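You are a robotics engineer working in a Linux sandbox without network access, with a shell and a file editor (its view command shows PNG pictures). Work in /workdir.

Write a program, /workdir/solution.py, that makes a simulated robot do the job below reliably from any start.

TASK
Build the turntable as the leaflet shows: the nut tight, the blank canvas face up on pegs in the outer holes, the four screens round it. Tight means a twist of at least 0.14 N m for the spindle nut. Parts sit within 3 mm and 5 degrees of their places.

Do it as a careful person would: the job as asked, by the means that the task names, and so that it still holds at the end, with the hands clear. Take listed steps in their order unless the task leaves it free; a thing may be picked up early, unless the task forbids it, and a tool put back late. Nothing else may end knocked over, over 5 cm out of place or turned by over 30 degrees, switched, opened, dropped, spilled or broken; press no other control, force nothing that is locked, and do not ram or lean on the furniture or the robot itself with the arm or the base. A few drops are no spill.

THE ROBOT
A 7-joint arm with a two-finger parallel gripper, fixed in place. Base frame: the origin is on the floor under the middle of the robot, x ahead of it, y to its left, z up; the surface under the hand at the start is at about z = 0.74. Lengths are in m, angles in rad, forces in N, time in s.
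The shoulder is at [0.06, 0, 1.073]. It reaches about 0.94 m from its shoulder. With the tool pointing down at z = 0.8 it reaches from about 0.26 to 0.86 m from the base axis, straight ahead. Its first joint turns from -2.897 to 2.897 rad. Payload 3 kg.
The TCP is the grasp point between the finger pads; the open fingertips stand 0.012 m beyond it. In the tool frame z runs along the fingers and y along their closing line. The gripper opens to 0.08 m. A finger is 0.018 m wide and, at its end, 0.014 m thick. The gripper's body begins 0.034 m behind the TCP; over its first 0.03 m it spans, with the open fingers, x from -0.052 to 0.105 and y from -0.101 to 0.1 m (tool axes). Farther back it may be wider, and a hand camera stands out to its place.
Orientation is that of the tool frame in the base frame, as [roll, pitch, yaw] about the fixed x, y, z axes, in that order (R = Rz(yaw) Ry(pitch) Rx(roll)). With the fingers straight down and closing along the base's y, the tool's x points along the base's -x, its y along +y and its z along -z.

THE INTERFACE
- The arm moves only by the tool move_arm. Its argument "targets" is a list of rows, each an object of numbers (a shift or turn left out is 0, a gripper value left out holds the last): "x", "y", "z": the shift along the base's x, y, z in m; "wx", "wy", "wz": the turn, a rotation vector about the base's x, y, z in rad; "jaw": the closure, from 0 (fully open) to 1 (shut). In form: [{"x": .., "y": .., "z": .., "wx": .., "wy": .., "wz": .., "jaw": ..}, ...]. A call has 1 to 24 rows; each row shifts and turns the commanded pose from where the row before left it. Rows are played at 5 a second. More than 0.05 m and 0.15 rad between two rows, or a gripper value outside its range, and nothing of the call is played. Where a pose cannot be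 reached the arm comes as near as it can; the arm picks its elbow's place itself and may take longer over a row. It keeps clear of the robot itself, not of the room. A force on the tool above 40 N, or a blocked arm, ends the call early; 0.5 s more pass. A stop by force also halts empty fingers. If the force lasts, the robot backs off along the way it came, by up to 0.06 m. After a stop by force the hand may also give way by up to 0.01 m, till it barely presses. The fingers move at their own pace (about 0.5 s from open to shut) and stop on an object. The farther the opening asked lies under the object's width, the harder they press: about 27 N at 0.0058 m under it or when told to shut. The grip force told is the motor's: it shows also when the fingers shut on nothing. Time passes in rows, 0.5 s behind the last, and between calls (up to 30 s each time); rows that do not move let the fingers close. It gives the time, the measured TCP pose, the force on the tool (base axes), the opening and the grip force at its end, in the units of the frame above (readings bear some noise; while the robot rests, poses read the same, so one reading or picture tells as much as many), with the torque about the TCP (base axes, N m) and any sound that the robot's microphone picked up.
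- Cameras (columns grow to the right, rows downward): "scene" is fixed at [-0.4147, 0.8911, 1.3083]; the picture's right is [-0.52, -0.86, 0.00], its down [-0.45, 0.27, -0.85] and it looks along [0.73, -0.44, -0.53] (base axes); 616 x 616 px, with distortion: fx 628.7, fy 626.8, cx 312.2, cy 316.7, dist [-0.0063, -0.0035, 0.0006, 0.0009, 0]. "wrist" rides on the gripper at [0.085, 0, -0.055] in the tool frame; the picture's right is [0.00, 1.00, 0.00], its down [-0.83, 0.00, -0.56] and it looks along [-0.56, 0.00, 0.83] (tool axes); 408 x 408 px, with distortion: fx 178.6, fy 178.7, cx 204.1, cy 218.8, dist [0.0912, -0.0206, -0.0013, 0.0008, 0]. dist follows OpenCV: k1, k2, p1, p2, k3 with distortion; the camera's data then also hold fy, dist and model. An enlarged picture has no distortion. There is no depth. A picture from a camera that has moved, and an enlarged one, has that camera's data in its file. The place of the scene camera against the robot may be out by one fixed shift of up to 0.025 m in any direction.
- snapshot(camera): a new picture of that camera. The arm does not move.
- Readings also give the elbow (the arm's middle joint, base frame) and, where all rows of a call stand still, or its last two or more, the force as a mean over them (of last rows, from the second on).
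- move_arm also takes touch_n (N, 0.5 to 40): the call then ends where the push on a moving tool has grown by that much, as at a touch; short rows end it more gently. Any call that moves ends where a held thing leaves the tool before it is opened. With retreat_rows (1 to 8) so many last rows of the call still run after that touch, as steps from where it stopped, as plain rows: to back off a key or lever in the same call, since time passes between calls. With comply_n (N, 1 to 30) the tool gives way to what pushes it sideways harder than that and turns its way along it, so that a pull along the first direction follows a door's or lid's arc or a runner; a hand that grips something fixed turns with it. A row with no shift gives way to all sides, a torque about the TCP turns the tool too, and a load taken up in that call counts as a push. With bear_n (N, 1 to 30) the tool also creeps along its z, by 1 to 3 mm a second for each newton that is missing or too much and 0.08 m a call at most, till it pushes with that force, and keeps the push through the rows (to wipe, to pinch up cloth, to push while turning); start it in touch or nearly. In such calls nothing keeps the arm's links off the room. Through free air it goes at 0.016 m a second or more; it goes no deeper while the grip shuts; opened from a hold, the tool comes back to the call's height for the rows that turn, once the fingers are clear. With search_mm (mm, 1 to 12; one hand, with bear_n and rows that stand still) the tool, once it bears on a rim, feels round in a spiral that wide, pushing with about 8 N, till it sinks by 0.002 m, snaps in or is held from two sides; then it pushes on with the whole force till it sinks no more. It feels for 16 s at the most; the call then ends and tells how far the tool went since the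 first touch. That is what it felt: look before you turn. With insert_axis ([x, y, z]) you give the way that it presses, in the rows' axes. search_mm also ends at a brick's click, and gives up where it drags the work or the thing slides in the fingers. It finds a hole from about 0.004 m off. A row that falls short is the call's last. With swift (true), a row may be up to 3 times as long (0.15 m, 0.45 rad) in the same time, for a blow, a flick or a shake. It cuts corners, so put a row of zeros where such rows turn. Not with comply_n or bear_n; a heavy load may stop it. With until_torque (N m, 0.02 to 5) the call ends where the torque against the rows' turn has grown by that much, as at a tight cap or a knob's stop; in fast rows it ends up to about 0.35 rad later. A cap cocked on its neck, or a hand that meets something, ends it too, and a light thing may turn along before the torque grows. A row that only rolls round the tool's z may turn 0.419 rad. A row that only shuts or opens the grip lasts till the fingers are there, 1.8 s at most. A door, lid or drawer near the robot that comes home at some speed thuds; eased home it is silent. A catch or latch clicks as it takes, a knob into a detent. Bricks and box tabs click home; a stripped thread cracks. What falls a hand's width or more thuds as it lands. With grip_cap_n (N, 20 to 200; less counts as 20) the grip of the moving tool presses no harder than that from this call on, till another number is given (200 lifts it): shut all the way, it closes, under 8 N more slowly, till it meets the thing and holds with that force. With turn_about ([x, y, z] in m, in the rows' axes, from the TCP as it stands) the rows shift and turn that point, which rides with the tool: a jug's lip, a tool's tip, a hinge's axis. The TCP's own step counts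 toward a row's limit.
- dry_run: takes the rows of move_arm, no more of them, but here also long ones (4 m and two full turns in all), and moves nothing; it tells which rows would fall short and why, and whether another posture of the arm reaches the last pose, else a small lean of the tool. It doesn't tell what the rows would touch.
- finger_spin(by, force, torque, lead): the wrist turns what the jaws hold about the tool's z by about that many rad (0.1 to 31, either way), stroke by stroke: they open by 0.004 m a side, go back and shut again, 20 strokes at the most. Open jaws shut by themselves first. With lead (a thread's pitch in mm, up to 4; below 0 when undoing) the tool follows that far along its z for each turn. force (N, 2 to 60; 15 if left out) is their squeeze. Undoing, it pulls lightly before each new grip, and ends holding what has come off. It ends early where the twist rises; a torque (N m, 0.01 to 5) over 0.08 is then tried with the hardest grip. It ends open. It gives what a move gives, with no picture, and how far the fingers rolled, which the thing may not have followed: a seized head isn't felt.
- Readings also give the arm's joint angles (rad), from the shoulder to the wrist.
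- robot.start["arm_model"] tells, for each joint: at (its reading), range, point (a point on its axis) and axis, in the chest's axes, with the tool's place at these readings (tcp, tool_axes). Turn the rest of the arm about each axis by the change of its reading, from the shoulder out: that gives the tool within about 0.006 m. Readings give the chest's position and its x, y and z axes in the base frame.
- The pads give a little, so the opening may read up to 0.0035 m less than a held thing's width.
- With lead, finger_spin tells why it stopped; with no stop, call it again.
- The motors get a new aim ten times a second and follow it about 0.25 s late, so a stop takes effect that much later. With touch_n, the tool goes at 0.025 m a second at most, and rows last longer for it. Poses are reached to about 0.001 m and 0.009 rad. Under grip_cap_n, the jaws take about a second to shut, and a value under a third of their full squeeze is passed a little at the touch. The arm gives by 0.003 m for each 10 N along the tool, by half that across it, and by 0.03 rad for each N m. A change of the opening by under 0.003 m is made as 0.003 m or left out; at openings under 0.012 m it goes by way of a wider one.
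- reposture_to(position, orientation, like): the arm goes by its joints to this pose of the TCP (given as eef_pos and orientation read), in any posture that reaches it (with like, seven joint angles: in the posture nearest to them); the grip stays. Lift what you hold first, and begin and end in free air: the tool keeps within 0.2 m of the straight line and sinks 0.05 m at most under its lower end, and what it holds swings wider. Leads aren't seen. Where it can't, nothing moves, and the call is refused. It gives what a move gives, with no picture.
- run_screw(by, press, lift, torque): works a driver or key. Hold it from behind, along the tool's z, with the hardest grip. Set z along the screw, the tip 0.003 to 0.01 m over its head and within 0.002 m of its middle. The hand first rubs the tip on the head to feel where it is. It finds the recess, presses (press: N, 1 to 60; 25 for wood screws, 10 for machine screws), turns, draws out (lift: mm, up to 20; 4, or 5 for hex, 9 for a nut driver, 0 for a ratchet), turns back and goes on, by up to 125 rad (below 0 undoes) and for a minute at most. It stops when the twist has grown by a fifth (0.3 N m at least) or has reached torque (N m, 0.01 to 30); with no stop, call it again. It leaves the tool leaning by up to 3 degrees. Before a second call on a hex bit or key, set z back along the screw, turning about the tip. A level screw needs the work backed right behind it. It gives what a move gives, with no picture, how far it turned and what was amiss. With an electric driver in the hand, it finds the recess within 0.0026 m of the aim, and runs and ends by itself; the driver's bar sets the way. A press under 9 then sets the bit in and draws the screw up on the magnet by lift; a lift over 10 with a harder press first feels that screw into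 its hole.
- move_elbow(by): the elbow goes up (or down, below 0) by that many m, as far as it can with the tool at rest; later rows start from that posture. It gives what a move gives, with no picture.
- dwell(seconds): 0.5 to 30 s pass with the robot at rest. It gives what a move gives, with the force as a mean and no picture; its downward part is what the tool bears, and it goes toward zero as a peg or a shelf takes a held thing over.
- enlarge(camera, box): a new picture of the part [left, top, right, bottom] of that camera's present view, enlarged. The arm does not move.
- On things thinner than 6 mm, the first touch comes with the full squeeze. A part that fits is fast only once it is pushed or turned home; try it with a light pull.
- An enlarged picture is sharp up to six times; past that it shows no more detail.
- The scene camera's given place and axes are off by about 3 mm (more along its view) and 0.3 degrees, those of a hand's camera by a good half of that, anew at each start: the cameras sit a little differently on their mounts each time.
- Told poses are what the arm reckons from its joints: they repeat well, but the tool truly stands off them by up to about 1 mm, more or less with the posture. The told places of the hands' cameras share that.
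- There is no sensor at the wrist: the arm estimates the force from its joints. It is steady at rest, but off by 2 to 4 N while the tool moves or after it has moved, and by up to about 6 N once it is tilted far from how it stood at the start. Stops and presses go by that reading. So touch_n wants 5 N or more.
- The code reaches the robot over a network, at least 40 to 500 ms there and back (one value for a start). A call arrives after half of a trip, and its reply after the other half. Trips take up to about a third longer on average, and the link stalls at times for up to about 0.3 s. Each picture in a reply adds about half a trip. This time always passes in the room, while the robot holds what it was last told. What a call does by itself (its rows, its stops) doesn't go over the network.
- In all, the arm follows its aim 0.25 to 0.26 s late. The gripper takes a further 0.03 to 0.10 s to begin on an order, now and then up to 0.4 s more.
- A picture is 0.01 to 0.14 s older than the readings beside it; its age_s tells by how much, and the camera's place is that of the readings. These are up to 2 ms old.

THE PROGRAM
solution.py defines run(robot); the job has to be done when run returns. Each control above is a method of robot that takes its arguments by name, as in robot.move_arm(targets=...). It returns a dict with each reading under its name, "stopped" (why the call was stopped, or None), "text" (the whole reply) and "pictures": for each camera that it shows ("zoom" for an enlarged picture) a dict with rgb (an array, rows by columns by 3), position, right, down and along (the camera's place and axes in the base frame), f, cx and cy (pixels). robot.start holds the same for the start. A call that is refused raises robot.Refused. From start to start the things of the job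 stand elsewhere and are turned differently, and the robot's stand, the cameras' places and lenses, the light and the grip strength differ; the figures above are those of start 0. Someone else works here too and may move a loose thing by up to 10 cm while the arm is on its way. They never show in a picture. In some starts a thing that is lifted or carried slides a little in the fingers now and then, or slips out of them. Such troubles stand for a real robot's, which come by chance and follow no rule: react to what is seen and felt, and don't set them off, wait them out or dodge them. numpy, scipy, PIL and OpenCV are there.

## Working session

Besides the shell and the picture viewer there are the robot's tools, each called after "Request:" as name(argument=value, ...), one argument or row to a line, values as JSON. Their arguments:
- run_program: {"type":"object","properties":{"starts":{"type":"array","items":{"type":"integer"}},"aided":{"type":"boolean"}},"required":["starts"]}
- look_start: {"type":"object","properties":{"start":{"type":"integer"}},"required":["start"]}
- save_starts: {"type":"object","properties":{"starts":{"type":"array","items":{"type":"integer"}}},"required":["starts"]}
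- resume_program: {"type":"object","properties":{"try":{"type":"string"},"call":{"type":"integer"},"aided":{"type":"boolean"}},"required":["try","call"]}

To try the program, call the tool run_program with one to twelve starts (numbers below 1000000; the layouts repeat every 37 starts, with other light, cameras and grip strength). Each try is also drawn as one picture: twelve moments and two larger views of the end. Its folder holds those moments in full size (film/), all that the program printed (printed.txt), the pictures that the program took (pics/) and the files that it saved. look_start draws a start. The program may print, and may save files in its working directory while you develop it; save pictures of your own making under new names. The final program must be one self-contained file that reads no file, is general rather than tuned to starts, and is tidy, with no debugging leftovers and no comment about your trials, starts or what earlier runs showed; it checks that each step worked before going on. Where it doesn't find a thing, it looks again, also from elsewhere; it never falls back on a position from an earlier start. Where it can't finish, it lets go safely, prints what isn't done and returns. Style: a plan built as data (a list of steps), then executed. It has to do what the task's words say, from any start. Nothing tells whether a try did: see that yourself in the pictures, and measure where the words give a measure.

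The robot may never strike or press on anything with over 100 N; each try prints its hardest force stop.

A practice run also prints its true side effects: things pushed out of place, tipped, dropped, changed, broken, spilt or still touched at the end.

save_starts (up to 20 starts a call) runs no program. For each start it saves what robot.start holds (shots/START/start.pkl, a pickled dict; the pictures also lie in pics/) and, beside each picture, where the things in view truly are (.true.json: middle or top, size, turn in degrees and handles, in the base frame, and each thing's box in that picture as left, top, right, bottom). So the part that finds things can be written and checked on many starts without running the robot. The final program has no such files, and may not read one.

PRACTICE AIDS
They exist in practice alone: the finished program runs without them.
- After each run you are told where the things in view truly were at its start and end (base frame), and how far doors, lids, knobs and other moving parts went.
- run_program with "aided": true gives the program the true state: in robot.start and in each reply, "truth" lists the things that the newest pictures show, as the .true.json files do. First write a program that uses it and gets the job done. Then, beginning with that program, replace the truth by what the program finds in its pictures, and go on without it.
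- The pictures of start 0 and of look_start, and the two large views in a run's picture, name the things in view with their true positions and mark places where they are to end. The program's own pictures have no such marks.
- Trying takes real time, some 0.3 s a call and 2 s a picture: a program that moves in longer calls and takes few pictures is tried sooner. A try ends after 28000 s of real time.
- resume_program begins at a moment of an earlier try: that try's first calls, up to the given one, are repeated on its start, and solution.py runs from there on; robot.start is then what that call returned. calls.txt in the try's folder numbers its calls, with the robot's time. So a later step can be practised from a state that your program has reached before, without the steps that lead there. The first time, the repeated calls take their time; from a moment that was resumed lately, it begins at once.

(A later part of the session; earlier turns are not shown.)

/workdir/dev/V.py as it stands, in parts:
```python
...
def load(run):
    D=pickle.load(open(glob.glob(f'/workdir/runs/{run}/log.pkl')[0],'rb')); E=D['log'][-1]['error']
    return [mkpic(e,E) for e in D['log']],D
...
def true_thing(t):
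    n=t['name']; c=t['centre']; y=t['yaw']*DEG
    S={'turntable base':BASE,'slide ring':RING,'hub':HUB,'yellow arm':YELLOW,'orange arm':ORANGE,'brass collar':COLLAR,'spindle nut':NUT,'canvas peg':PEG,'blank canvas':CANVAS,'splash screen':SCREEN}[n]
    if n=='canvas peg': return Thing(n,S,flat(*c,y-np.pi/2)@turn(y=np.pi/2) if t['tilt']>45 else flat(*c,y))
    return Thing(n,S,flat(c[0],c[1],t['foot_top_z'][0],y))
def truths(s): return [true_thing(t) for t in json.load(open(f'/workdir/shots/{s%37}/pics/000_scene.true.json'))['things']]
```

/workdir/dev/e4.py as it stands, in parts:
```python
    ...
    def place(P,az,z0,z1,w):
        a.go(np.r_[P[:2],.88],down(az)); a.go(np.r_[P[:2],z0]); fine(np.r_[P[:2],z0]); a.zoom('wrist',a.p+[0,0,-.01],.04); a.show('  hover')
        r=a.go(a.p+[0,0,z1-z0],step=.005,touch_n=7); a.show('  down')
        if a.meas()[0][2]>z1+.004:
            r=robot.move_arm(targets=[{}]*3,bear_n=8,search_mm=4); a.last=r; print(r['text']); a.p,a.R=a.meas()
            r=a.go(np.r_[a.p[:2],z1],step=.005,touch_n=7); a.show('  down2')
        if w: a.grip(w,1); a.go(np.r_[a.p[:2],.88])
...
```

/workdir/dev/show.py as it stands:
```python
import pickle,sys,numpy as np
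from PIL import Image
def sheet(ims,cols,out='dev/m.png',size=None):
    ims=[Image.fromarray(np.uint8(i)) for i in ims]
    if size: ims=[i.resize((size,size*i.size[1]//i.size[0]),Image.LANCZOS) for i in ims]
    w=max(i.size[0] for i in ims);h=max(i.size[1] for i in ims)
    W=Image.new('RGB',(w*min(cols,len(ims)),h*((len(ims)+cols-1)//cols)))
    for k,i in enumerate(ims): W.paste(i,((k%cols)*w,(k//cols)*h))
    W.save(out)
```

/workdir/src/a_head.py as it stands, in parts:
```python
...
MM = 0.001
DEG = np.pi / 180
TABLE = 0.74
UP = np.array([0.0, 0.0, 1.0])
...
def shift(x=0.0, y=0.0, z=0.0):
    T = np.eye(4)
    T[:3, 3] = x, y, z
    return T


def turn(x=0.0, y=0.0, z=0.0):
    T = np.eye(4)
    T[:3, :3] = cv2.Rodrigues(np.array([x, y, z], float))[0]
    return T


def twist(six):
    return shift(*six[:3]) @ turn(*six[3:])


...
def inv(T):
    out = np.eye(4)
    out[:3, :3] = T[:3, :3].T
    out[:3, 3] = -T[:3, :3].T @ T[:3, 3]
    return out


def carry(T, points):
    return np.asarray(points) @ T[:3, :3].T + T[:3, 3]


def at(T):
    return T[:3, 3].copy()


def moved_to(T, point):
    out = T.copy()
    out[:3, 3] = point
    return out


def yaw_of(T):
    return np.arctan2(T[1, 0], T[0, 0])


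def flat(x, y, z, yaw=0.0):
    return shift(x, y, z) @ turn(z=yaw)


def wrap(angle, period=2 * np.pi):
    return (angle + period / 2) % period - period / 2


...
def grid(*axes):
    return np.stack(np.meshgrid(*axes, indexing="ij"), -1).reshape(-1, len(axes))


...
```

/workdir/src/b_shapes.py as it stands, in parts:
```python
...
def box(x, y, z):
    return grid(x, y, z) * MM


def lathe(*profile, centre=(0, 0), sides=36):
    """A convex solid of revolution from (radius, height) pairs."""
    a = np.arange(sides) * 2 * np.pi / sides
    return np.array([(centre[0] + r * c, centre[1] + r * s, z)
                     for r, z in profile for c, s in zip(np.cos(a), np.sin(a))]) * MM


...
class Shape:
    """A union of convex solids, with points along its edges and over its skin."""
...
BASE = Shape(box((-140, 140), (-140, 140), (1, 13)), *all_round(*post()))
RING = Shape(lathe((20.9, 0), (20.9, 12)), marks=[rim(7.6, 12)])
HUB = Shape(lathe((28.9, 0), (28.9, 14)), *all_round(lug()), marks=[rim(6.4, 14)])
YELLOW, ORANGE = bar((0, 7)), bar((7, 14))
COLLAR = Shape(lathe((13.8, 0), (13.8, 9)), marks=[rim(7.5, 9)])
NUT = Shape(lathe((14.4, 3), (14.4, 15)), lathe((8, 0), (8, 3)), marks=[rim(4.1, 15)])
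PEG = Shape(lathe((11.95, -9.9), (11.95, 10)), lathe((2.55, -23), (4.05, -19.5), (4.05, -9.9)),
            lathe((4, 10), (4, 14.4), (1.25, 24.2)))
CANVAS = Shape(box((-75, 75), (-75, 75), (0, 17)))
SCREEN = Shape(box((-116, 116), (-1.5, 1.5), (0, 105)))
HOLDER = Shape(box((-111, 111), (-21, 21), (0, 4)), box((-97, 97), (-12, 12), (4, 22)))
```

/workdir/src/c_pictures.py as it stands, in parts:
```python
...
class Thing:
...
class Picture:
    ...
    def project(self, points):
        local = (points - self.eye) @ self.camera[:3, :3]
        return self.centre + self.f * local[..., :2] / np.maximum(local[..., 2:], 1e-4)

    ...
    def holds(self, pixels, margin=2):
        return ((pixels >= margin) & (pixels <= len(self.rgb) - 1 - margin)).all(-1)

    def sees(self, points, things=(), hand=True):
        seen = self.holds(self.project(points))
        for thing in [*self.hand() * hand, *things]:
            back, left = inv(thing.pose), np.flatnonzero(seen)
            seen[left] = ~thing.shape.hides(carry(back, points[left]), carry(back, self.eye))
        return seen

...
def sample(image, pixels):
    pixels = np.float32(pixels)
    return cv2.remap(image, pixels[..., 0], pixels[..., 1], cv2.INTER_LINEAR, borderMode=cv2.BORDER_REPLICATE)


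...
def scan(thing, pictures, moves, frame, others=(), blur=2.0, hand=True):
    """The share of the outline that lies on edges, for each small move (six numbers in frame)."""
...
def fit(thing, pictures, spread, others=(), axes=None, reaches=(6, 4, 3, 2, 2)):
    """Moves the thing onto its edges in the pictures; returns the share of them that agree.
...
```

View /workdir/dev/m.png

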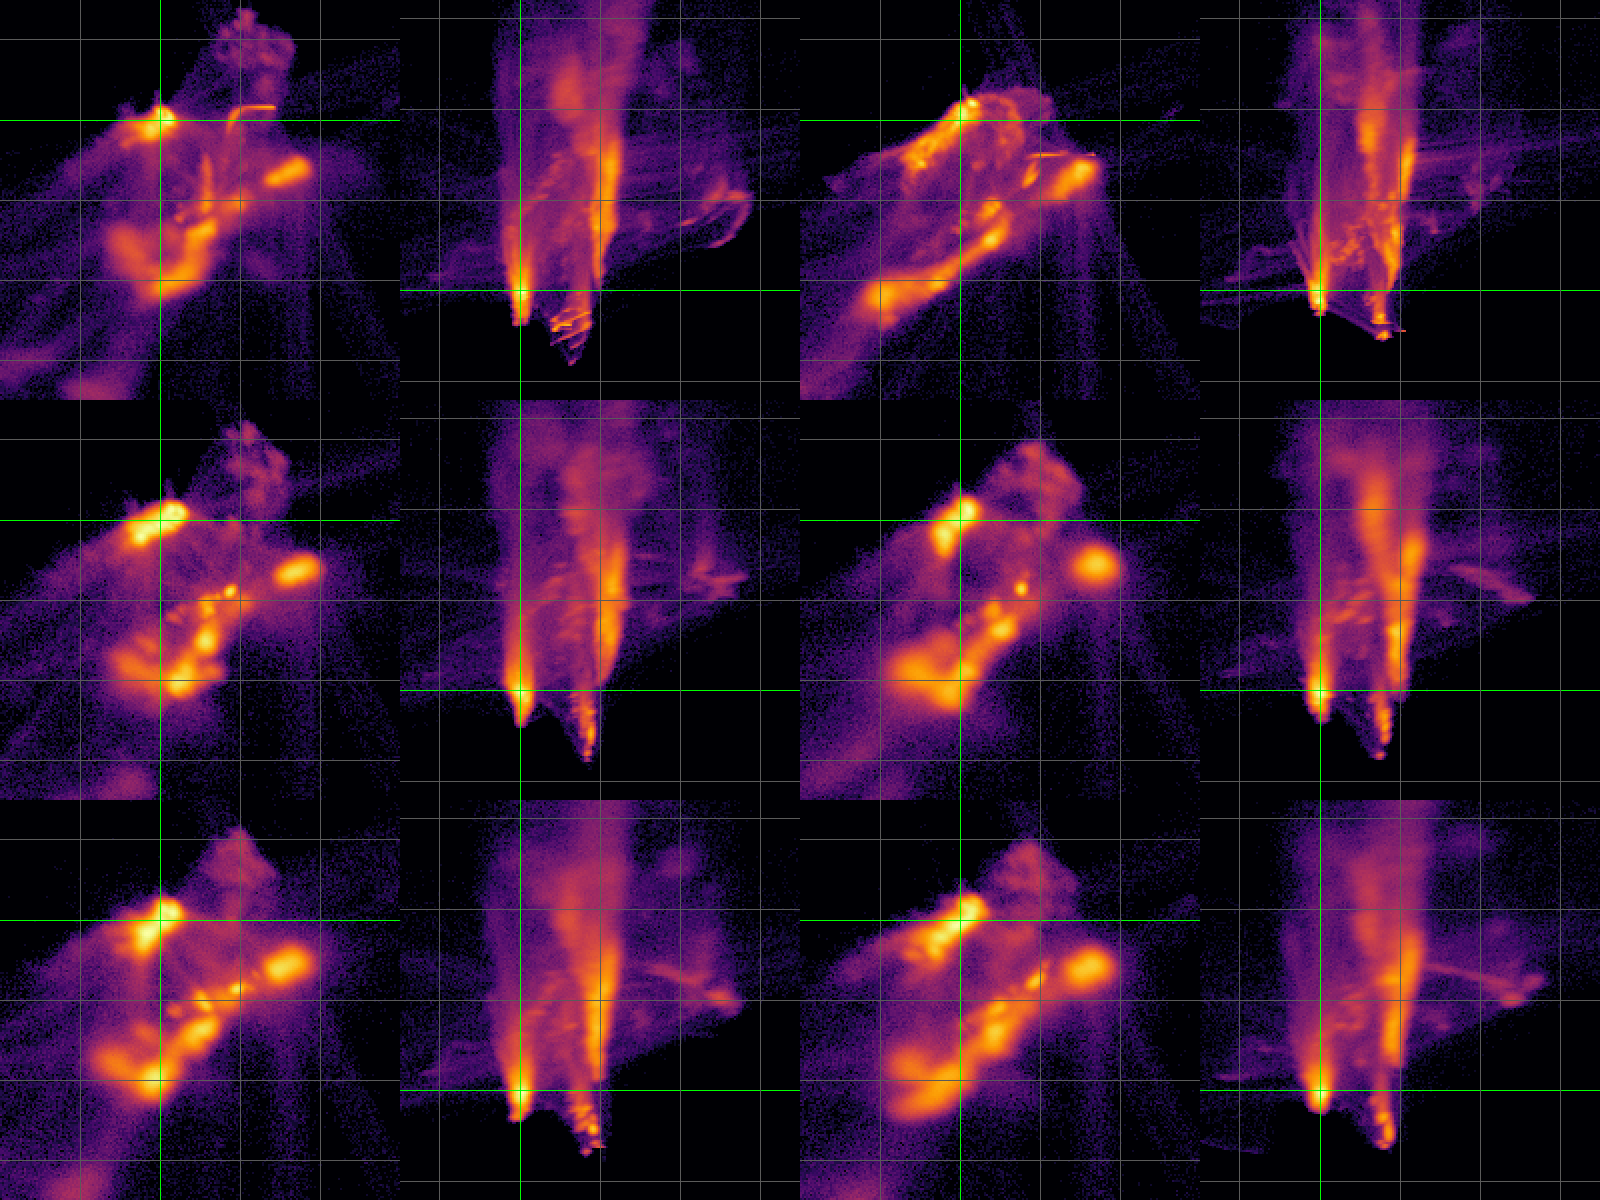

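```bash
cd /workdir && python - <<'EOF'
import re
s=open('src/b_shapes.py').read()
s=s[:s.index('HOLDER = ')]+'''HOLDER = Shape(box((-111, 111), (-21, 21), (0, 4)), box((-97, 97), (-12, 12), (4, 22)))
STAND = Shape(box((-65, 65), (-35, 35), (-50, 0)), pitch=6 * MM)
RACK = Shape(*[box((-116, 116), (y - 1.5, y + 1.5), (0, 105)) for y in (-47.5, -17, 17, 47.5)], pitch=6 * MM)
LEAFLET = Shape(np.r_[box((-200, 200), (0, 180), (0,)), box((-200, 200), (150,), (260,))], pitch=9 * MM)
'''
open('src/b_shapes.py','w').write(s)
EOF
cat > src/d_finding.py <<'EOF'


# ---------------------------------------------------------------- finding things

# Ranges of purpleness, warmth and brightness (logarithms), all counted from the table's.
COLOURS = {
    "table": ((-0.09, 0.06), (-0.15, 0.3), (-0.8, 0.5)),
    "white": ((0.07, 0.35), (-0.25, 0.15), (0.03, 3)),
    "paper": ((0.09, 0.35), (-0.15, 0.25), (-0.3, 3)),
    "glass": ((0.04, 0.2), (-0.4, 0.1), (-0.7, 0.0)),
    "grey": ((0.14, 0.45), (-0.3, 0.05), (-1.5, -0.25)),
    "black": ((0.05, 0.5), (-0.25, 0.3), (-5, -0.6)),
    "blue": ((0.1, 1.2), (-3, -0.5), (-3, 1)),
    "wood": ((-0.15, 0.35), (0.45, 1.15), (-2.5, 0.1)),
    "yellow": ((-4, -0.15), (0.7, 5), (-1.2, 1)),
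    "brass": ((-3, -0.1), (0.3, 3), (-2, 1)),
    "orange": ((0.1, 0.72), (1.0, 3), (-2, 1)),
    "red": ((0.6, 3), (0.6, 3), (-3, 1)),
}
LYING = turn(y=np.pi / 2)


@dataclass(eq=False)
class Kind:
    """What a thing looks like: period is the turn that leaves it looking the same, 0 if it is round."""
    shape: Shape
    colour: str
    period: float
    level: float
    foot: float = 0.0


KINDS = {
    "base": Kind(BASE, "grey", np.pi / 2, 14 * MM),
    "canvas": Kind(CANVAS, "white", np.pi / 2, 17 * MM, 50 * MM),
    "leaflet": Kind(LEAFLET, "paper", 2 * np.pi, 0.0),
    "holder": Kind(HOLDER, "wood", np.pi, 10 * MM),
    "rack": Kind(RACK, "glass", np.pi, 50 * MM, 6 * MM),
    "yellow arm": Kind(YELLOW, "yellow", np.pi, 12 * MM),
    "orange arm": Kind(ORANGE, "orange", np.pi, 12 * MM),
    "hub": Kind(HUB, "blue", np.pi / 2, 14 * MM),
    "slide ring": Kind(RING, "white", 0, 10 * MM),
    "nut": Kind(NUT, "red", 0, 12 * MM),
    "collar": Kind(COLLAR, "brass", 0, 7 * MM),
    "peg": Kind(PEG, "black", 0, -3 * MM, 23 * MM),
}


def lies(thing):
    return abs(thing.pose[2, 2]) < 0.6


def snap(thing, pictures, others=(), within=6 * MM, turning=0.0, blur=2.0):
    """Moves the thing over the table to where its outline meets most edges."""
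    steps = np.linspace(-within, within, 2 * int(within / MM / blur * 1.5 + 1) + 1)
    x, y, yaw = grid(steps, steps, np.linspace(-turning, turning, 7 if turning else 1)).T
    moves, frame = np.c_[x, y, 0 * x, 0 * x, 0 * x, yaw], shift(*at(thing.pose))
    scores = scan(thing, pictures, moves, frame, others, blur)
    thing.pose = frame @ twist(moves[scores.argmax()]) @ inv(frame) @ thing.pose
    return scores.max()


def turn_cone_right(peg, pictures, others=()):
    """A peg's cone is black and its pin bright; turns it end for end if it was taken the other way."""
    ends = []
    for end in (1, -1):
        points = carry(peg.pose, grid((-1.5, 0, 1.5), (-1.5, 0, 1.5), (13 * end, 15 * end, 17 * end)) * MM)
        body = Thing("body", PEG_BODY, peg.pose)
        shades = [sample(p.rgb, p.project(points)[None])[0, p.sees(points, [body, *others]), 1]
                  / sample(p.rgb, p.project(carry(peg.pose, PEG_BODY.skin * 0.7))[None])[0, :, 1].mean() for p in pictures]
        ends.append(np.mean(np.r_[np.concatenate(shades), [1.5] * 4]))
    if ends[0] > ends[1]:
        peg.pose = peg.pose @ turn(x=np.pi)


class Survey:
    """Pictures of the table from above, and the search for things in them."""
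    CELL, CORNER, SIZE = 3 * MM, np.array([-0.4, -0.8]), (480, 630)

    def __init__(self, pictures):
        mix = np.float32([(1, 1, 0), (-2, 0, 1), (1, -1, 0)])
        shades = [np.log(cv2.GaussianBlur(p.rgb, (0, 0), 0.8) + 3) @ mix for p in pictures]
        pixels = np.concatenate([cv2.blur(shade, (5, 5))[::8, ::8].reshape(-1, 3) for shade in shades])
        low, high = np.percentile(pixels[:, 0], (3, 13))
        table = np.median(pixels[(pixels[:, 0] > low) & (pixels[:, 0] < high)], axis=0)
        self.shades = {}
        for picture, shade in zip(pictures, shades):
            bare = (np.abs(shade[..., :2] - table[:2]) < (0.05, 0.2)).all(2)
            if bare.mean() > 0.03:
                self.shades[picture] = shade - np.float32([*table[:2], np.median(shade[bare, 2])])
        self.bare = self.plan_view("table", TABLE)
        solid = cv2.morphologyEx(np.uint8(self.bare > 0.5), cv2.MORPH_OPEN, np.ones((7, 7)))
        self.table = np.zeros(self.SIZE, np.uint8)
        for contour in [cv2.findNonZero(solid)] * bool(solid.any()):
            cv2.fillConvexPoly(self.table, cv2.convexHull(contour), 1)

    @staticmethod
    def likeness(shade, colour):
        low, high = np.float32(COLOURS[colour]).T
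        return np.clip(np.minimum(shade - low, high - shade) / np.float32([0.04, 0.1, 0.15]) + 0.5, 0, 1).prod(-1)

    def plan_view(self, colour, z):
        """How well each cell of the level z has the colour, as a mean over the pictures."""
        total, count = np.zeros(self.SIZE, np.float32), np.zeros(self.SIZE, np.float32)
        for picture, shade in self.shades.items():
            lens = np.array([(picture.f, 0, picture.centre[0]), (0, picture.f, picture.centre[1]), (0, 0, 1)])
            cells = np.transpose([(0, self.CELL, 0), (self.CELL, 0, 0), np.r_[self.CORNER, z] - picture.eye])
            likeness = cv2.blur(self.likeness(shade, colour), (3, 3))
            for out, image in ((total, likeness), (count, np.ones_like(likeness))):
                out += cv2.warpPerspective(image, lens @ picture.camera[:3, :3].T @ cells, self.SIZE[::-1],
                                           flags=cv2.INTER_LINEAR | cv2.WARP_INVERSE_MAP)
        return total / np.maximum(count, 0.5)

    def cover(self, things, size=SIZE, corner=CORNER):
        """The cells that the things cover, seen from straight above."""
        mask = np.zeros(size, np.uint8)
        for thing in things:
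            cells = (carry(thing.pose, thing.shape.corners)[:, :2] - corner) / self.CELL
            cv2.fillConvexPoly(mask, cv2.convexHull(np.int32(cells[:, ::-1] * 16)), 1, shift=4)
        return mask

    def places(self, kind, taken, count):
        """The poses at which the kind's colour fills its footprint best."""
        view = self.plan_view(kind.colour, TABLE + kind.foot + kind.level) * (1 - self.cover(taken))
        half = int(np.linalg.norm(kind.shape.corners[:, :2], axis=1).max() / self.CELL) + 4
        yaws, fits = np.arange(0, kind.period or 1e-3, 5 * DEG), []
        for yaw in yaws:
            inside = self.cover([Thing("", kind.shape, turn(z=yaw))], (2 * half + 1,) * 2, -half * self.CELL)
            around = cv2.dilate(inside, np.ones((7, 7))) - inside
            fits.append(cv2.filter2D(view, -1, np.float32(inside / inside.sum() - 0.6 * around / around.sum())))
        best, poses = np.max(fits, axis=0) * self.table, []
        while len(poses) < count and best.max() > 0.08:
            i, j = np.unravel_index(best.argmax(), best.shape)
            yaw = yaws[np.argmax([fit_[i, j] for fit_ in fits])]
            poses.append(flat(*self.CORNER + self.CELL * np.array([i, j]), TABLE + kind.foot, yaw))
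            cv2.circle(best, (int(j), int(i)), max(6, half // 2), 0, -1)
        return poses

    def showing(self, thing):
        points = carry(thing.pose, thing.shape.skin[::7])
        return [p for p in self.shades if p.holds(p.project(points)).mean() > 0.1]

    def colour_share(self, thing, colour, others):
        """The share of the thing's visible skin that has the colour."""
        points, shares = carry(thing.pose, thing.shape.skin[::1 + len(thing.shape.skin) // 600]), [[0.0] * 10]
        for picture in self.showing(thing):
            shade = sample(self.shades[picture], picture.project(points)[None])[0]
            shares.append(self.likeness(shade, colour)[picture.sees(points, [thing, *others], hand=False)])
        return np.concatenate(shares).mean()
EOF
python - <<'EOF'
s=open('/workdir/src/b_shapes.py').read()
s=s.replace('''CANVAS = Shape''','''PEG_BODY = Shape(lathe((11.95, -9.9), (11.95, 10)))
CANVAS = Shape''')
open('/workdir/src/b_shapes.py','w').write(s)
EOF
cat > dev/t.py <<'EOF'
exec(open('dev/V.py').read())
ims=[]
for s in (3,31,18):
    P,D=load(f'016_start{s}'); P=[p for p in P if p.tag.startswith('survey')]
    t=time.time(); S=Survey(P); print(time.time()-t,len(S.shades))
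    for tri in ((('white',.755),('table',.74),('glass',.8)),(('paper',.74),('black',.76),('grey',.754)),(('orange',.752),('brass',.75),('blue',.754)),(('red',.752),('wood',.75),('yellow',.752))):
        im=np.dstack([S.plan_view(*c) for c in tri])*255; im[cv2.morphologyEx(S.table,cv2.MORPH_GRADIENT,np.ones((2,2)))>0]=255
        ims.append(im[::-1,::-1][:,:450])
sheet(ims,4)
EOF
python dev/t.py
```

```text
0.3034534454345703 17
0.29611706733703613 16
0.29885292053222656 17
```

View /workdir/dev/m.png

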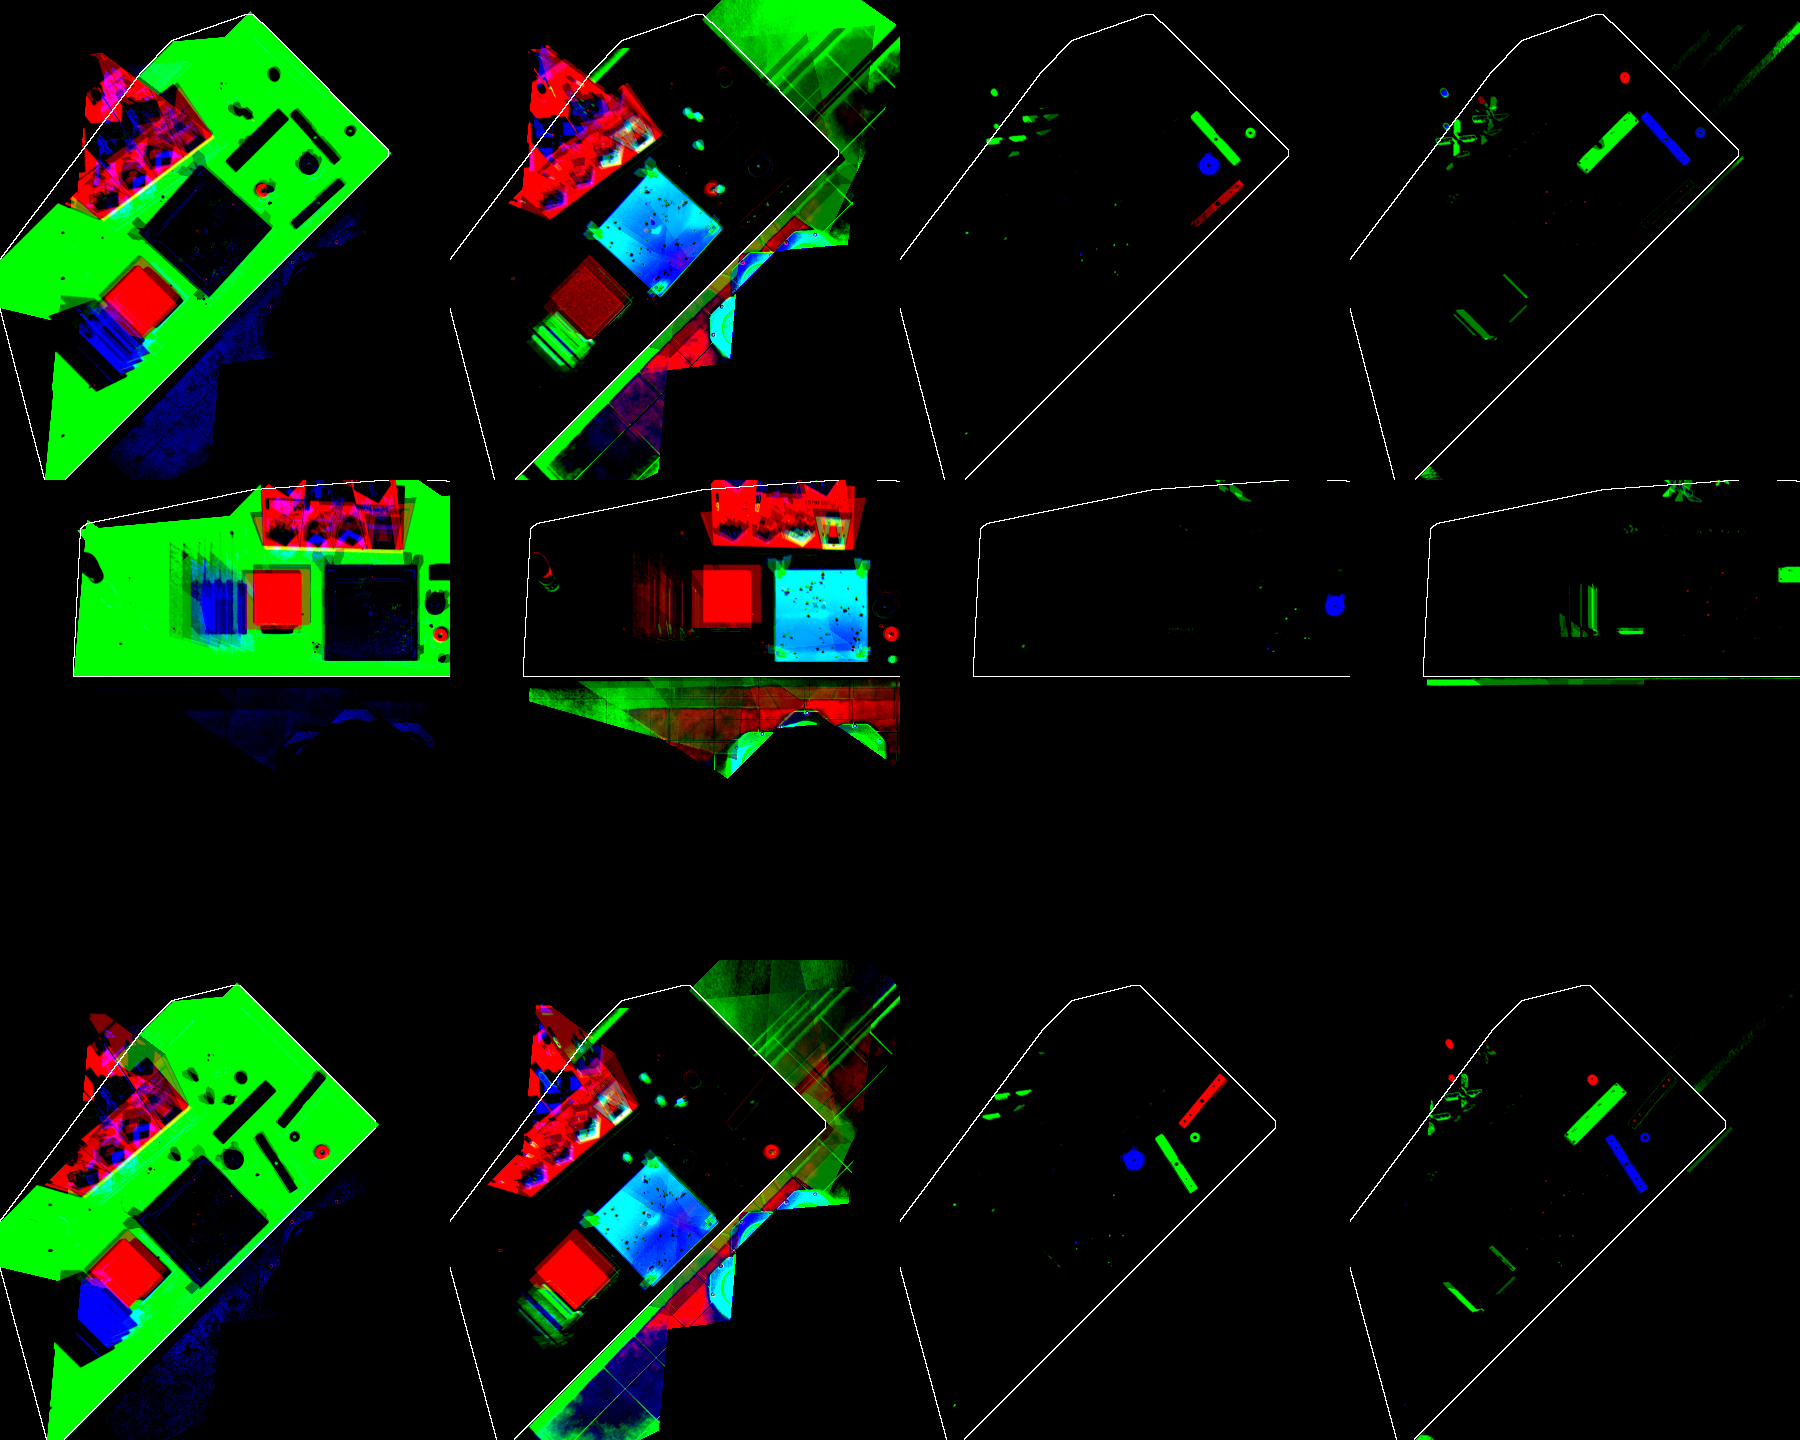

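```bash
cd /workdir && python - <<'EOF'
s=open('src/d_finding.py').read()
s=s.replace('"orange": ((0.1, 0.72)','"orange": ((0.1, 0.9)')
s+='''
    def settle(self, name, kind, place, known):
        """The thing that fits the pictures best at a place, and how well it does."""
        guesses = [Thing(name, kind.shape, pose) for pose in resting_poses(kind, place, known)]
        pictures = self.showing(guesses[0])
        near = [t for t in known if kind.shape is not LEAFLET and gap(t, at(place)) < 0.1]
        reach = 30 * MM if kind.shape in (LEAFLET, RACK) else 9 * MM
        for thing in guesses * (reach > 10 * MM):
            snap(thing, pictures, near, reach, 6 * DEG, blur=4)
        scores = [snap(thing, pictures, near, 9 * MM, 3 * DEG * bool(kind.period)) for thing in guesses]
        results = []
        for k in np.argsort(scores)[::-1][:3]:
            thing = guesses[k]
            share = fit(thing, pictures, on_table(kind.period or lies(thing)), near, reaches=(4, 3, 2, 2))
            if kind.shape is PEG and lies(thing):
                turn_cone_right(thing, pictures, near)
            results.append((share * self.colour_share(thing, kind.colour, near) ** 0.5, thing))
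        return max(results, key=lambda result: result[0])

    def find(self, name, known, count=1):
        """Up to so many things of that name, apart from the known ones."""
        kind = KINDS[name]
        taken = [t for t in known if t.shape in (BASE, LEAFLET, RACK, CANVAS) or t.shape is not PEG
                 and kind.shape is not PEG and t.shape is not HOLDER]
        results = [self.settle(name, kind, place, known) for place in self.places(kind, taken, count + 2)]
        found = []
        for merit, thing in sorted(results, key=lambda result: -result[0]):
            thing.merit = merit
            if merit > 0.15 and all(np.linalg.norm(at(thing.pose) - at(t.pose)) > 20 * MM for t in found):
                found.append(thing)
        return found
'''
s=s.replace('''def snap(''','''def gap(thing, point):
    return np.linalg.norm(carry(thing.pose, thing.shape.skin) - point, axis=1).min()


def on_table(turning=True):
    """How far a thing that rests on something may be off."""
    return np.r_[5 * MM, 5 * MM, 0.5 * MM, 0, 0, 0.1 * bool(turning)]


def resting_poses(kind, place, known):
    """The ways in which a thing may rest at a place."""
    if kind.shape is not PEG:
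        return [place]
    for holder in (t for t in known if t.shape is HOLDER):
        for hole in carry(holder.pose, HOLDER_HOLES):
            if np.linalg.norm((hole - at(place))[:2]) < 14 * MM:
                return [shift(*hole + 10 * MM * UP)]
    return [place, *[place @ flat(0, 0, -11 * MM, yaw) @ LYING for yaw in np.arange(0, np.pi, np.pi / 10)]]


def snap(''')
open('src/d_finding.py','w').write(s)
s=open('src/b_shapes.py').read()
s=s.replace('''STAND = ''','''HOLDER_HOLES = grid((-81, -27, 27, 81), (0,), (22,)) * MM
STAND = ''')
open('src/b_shapes.py','w').write(s)
s=open('src/c_pictures.py').read()
s=s.replace('@dataclass\nclass Thing','@dataclass(eq=False)\nclass Thing')
open('src/c_pictures.py','w').write(s)
EOF
cat > dev/t_find.py <<'EOF'
exec(open('dev/V.py').read())
NM={'base':'turntable base','canvas':'blank canvas','nut':'spindle nut','collar':'brass collar','peg':'canvas peg'}
ims=[]
for s in map(int,sys.argv[1:]):
    P,D=load(f'016_start{s}'); P=[p for p in P if p.tag.startswith('survey')]
    t0=time.time(); S=Survey(P); known=[]; T=truths(s); out=[]
    for name in KINDS:
        n=4 if name=='peg' else 1
        f=S.find(name,known,n); known+=f[:n]
        if len(f)<n: out.append(f'{name} MISSING')
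        for k,t in enumerate(f):
            if k>=n: out.append(f'(x{t.merit:.2f})'); continue
            c=[x for x in T if x.name==NM.get(name,name)]
            if name=='rack':
                sc=[x for x in T if x.name=='splash screen']; c=[Thing('',RACK,moved_to(sc[0].pose,np.mean([at(x.pose) for x in sc],0)))]
            if not c:
                cv=[x for x in T if x.name=='blank canvas'][0]; ty=0 if abs(wrap(yaw_of(cv.pose),np.pi/2))<.3 else np.pi/4
                out.append(f'{name[:4]} {t.merit:.2f} @{(carry(turn(z=-ty),at(t.pose)-at(cv.pose))[:2]*1e3).round()} {(yaw_of(t.pose)-ty)/DEG:.0f}'); continue
            x=min(c,key=lambda x:np.linalg.norm(at(x.pose)-at(t.pose))); e=np.linalg.norm(at(x.pose)-at(t.pose))*1e3
            a=abs(wrap(yaw_of(x.pose)-yaw_of(t.pose),KINDS[name].period))/DEG if KINDS[name].period else np.arccos(min(1,abs(x.pose[:3,2]@t.pose[:3,2])))/DEG
            out.append(f'{name[:4]} {t.merit:.2f}'+(f' !!{e:.1f}mm {a:.0f}deg' if e>2 or a>3 else ''))
    print(s,f'{time.time()-t0:.0f}s',' | '.join(out))
    pickle.dump([(t.name,t.pose) for t in known],open(f'/tmp/known{s}.pkl','wb'))
EOF
export OMP_NUM_THREADS=1 OPENBLAS_NUM_THREADS=1; python dev/t_find.py 1 2 3 4 7 18 & python dev/t_find.py 22 25 27 29 31 32; wait
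```

```text
1 9s base 0.49 | (x0.19) | canv 0.72 | (x0.40) | (x0.27) | leaf 0.53 @[ 432. -213.] 98 | (x0.48) | (x0.46) | hold 0.61 @[ 111. -557.] 90 | (x0.43) | (x0.39) | rack 0.56 !!3.2mm 0deg | (x0.16) | yell 0.71 | (x0.38) | (x0.31) | oran 0.55 | (x0.37) | (x0.33) | hub 0.65 | slid 0.63 | nut 0.42 | coll 0.66 | peg 0.62 | peg 0.60 | peg 0.57 | peg 0.51 | (x0.28) | (x0.18)
2 8s base 0.45 !!3.4mm 0deg | (x0.18) | (x0.18) | canv 0.78 !!3.7mm 0deg | (x0.35) | (x0.26) | leaf 0.69 @[ 246. -226.] -82 | (x0.59) | (x0.51) | hold 0.60 @[ 114. -556.] 90 | (x0.43) | (x0.40) | rack 0.46 !!5.3mm 0deg | (x0.22) | yell 0.70 !!2.8mm 0deg | (x0.43) | (x0.26) | oran 0.54 !!3.0mm 0deg | (x0.37) | (x0.29) | hub 0.60 !!3.5mm 0deg | slid 0.64 | (x0.43) | (x0.42) | nut 0.41 !!2.0mm 0deg | coll 0.57 !!2.0mm 0deg | peg 0.61 !!3.6mm 0deg | peg 0.61 !!3.6mm 0deg | peg 0.60 !!3.1mm 0deg | peg 0.56 !!3.2mm 0deg
3 8s base 0.42 | canv 0.56 | (x0.29) | (x0.25) | leaf 0.55 @[ 247. -273.] -98 | (x0.51) | (x0.33) | hold 0.50 @[ 110. -556.] 90 | (x0.37) | (x0.36) | rack 0.36 | (x0.23) | yell 0.55 | (x0.34) | (x0.30) | oran 0.32 | (x0.22) | (x0.17) | hub 0.48 | slid 0.34 !!536.7mm 0deg | nut 0.37 | coll 0.52 !!2.1mm 0deg | peg 0.55 | peg 0.55 | peg 0.54 | peg 0.44 | (x0.27)
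4 9s base 0.36 !!2.7mm 0deg | (x0.21) | (x0.18) | canv 0.66 !!2.7mm 0deg | (x0.34) | (x0.31) | leaf 0.47 @[ 241. -148.] -98 | (x0.40) | (x0.38) | hold 0.68 @[ 108. -554.] 90 | (x0.53) | (x0.50) | rack 0.41 !!3.6mm 1deg | (x0.35) | yell 0.61 !!3.8mm 0deg | (x0.26) | (x0.24) | oran 0.55 !!2.5mm 0deg | (x0.39) | (x0.38) | hub 0.37 !!3.1mm 8deg | (x0.18) | slid 0.46 !!2.4mm 0deg | nut 0.45 !!2.9mm 0deg | coll 0.59 !!3.9mm 0deg | peg 0.59 !!3.4mm 0deg | peg 0.54 !!3.0mm 0deg | peg 0.52 !!3.2mm 0deg | peg 0.43 !!3.5mm 0deg
7 8s base 0.50 !!2.1mm 0deg | (x0.17) | canv 0.68 | (x0.41) | (x0.36) | leaf 0.51 @[ 237. -175.] -98 | (x0.50) | (x0.43) | hold 0.66 @[ 112. -556.] 90 | (x0.45) | (x0.44) | rack 0.52 !!4.1mm 0deg | yell 0.66 | (x0.42) | (x0.33) | oran 0.52 | (x0.38) | (x0.30) | hub 0.43 !!3.0mm 38deg | slid 0.66 | (x0.31) | (x0.17) | nut 0.39 | coll 0.65 !!2.5mm 0deg | peg 0.59 | peg 0.55 | peg 0.54 !!2.1mm 0deg | peg 0.52 !!2.3mm 0deg | (x0.25)
18 8s base 0.46 | (x0.20) | (x0.16) | canv 0.71 | (x0.33) | (x0.18) | leaf 0.61 @[ 263. -250.] -95 | (x0.58) | (x0.43) | hold 0.62 @[ 112. -557.] 90 | (x0.45) | (x0.41) | rack 0.26 !!21.4mm 10deg | yell 0.63 !!2.5mm 0deg | (x0.35) | (x0.34) | oran 0.63 !!2.8mm 0deg | (x0.35) | (x0.33) | hub 0.42 !!2.3mm 30deg | slid 0.64 | nut 0.49 | coll 0.65 !!2.2mm 0deg | peg 0.63 !!2.2mm 0deg | peg 0.58 !!3.0mm 0deg | peg 0.54 !!2.7mm 0deg | peg 0.44 !!2.2mm 1deg | (x0.26)
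22 9s base 0.42 | (x0.19) | (x0.16) | canv 0.70 | (x0.35) | (x0.27) | leaf 0.65 @[ 250. -276.] -87 | (x0.59) | (x0.36) | hold 0.73 @[ 110. -555.] 90 | (x0.49) | (x0.40) | rack 0.46 | (x0.15) | yell 0.63 | (x0.44) | (x0.35) | oran 0.58 !!2.1mm 0deg | (x0.33) | (x0.32) | hub 0.59 | slid 0.62 | (x0.16) | nut 0.48 | coll 0.69 | peg 0.63 | peg 0.60 | peg 0.54 | peg 0.52 | (x0.25) | (x0.17)
25 9s base 0.39 !!3.1mm 0deg | (x0.17) | canv 0.59 !!2.9mm 0deg | (x0.31) | (x0.30) | leaf 0.59 @[ 247. -188.] -78 | (x0.53) | (x0.43) | hold 0.45 @[ 113. -552.] 91 | (x0.38) | (x0.33) | rack 0.41 !!6.1mm 0deg | (x0.20) | yell 0.47 !!3.0mm 0deg | (x0.29) | (x0.29) | oran 0.50 !!3.1mm 0deg | (x0.33) | (x0.27) | hub 0.35 !!2.7mm 27deg | slid 0.49 !!2.3mm 0deg | nut 0.27 !!2.7mm 0deg | coll 0.51 !!3.1mm 0deg | peg 0.49 !!3.4mm 0deg | peg 0.47 !!4.4mm 0deg | peg 0.40 !!4.1mm 0deg | peg 0.39 !!3.3mm 5deg | (x0.26)
27 9s base 0.40 | (x0.19) | canv 0.67 | (x0.27) | (x0.25) | leaf 0.63 @[ 239. -252.] -91 | (x0.57) | (x0.33) | hold 0.55 @[ 110. -555.] 90 | (x0.42) | (x0.40) | rack 0.44 !!3.6mm 0deg | yell 0.64 !!2.4mm 0deg | (x0.38) | (x0.37) | oran 0.53 !!2.2mm 0deg | (x0.26) | (x0.25) | hub 0.41 !!2.9mm 23deg | slid 0.49 | nut 0.36 !!2.6mm 0deg | coll 0.49 !!3.0mm 0deg | peg 0.62 | peg 0.59 !!2.0mm 0deg | peg 0.57 !!2.4mm 0deg | peg 0.52 !!2.0mm 1deg | (x0.25)
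29 9s base 0.40 | (x0.22) | (x0.15) | canv 0.51 | (x0.36) | (x0.31) | leaf 0.53 @[ 227. -227.] -102 | (x0.51) | (x0.46) | hold 0.43 @[ 111. -555.] 90 | (x0.35) | (x0.31) | rack 0.38 !!13.0mm 0deg | (x0.17) | yell 0.46 | (x0.38) | (x0.33) | oran 0.44 | (x0.37) | (x0.35) | hub 0.45 | slid 0.52 | (x0.38) | nut 0.30 | coll 0.42 | peg 0.48 | peg 0.45 | peg 0.42 | peg 0.35 | (x0.29)
31 8s base 0.35 | (x0.17) | canv 0.73 | (x0.31) | (x0.20) | leaf 0.56 @[ 188. -143.] -92 | (x0.52) | (x0.39) | hold 0.48 @[ 110. -556.] 90 | (x0.39) | (x0.38) | rack 0.25 !!31.3mm 0deg | yell 0.54 | (x0.36) | (x0.33) | oran 0.52 | (x0.41) | (x0.37) | hub 0.35 !!0.1mm 33deg | slid 0.52 | nut 0.34 | coll 0.57 | peg 0.53 | peg 0.53 | peg 0.52 | peg 0.41 | (x0.19)
32 9s base 0.47 | (x0.20) | (x0.20) | canv 0.70 | (x0.27) | (x0.24) | leaf 0.60 @[ 250. -294.] -84 | (x0.58) | (x0.34) | hold 0.70 @[ 112. -556.] 90 | (x0.49) | (x0.46) | rack 0.47 !!2.8mm 0deg | (x0.20) | yell 0.66 | (x0.38) | (x0.34) | oran 0.57 | (x0.40) | (x0.35) | hub 0.42 !!1.2mm 20deg | slid 0.60 | (x0.15) | nut 0.47 | coll 0.72 | peg 0.61 !!2.1mm 0deg | peg 0.58 !!2.2mm 0deg | peg 0.55 | peg 0.52 | (x0.20)
```

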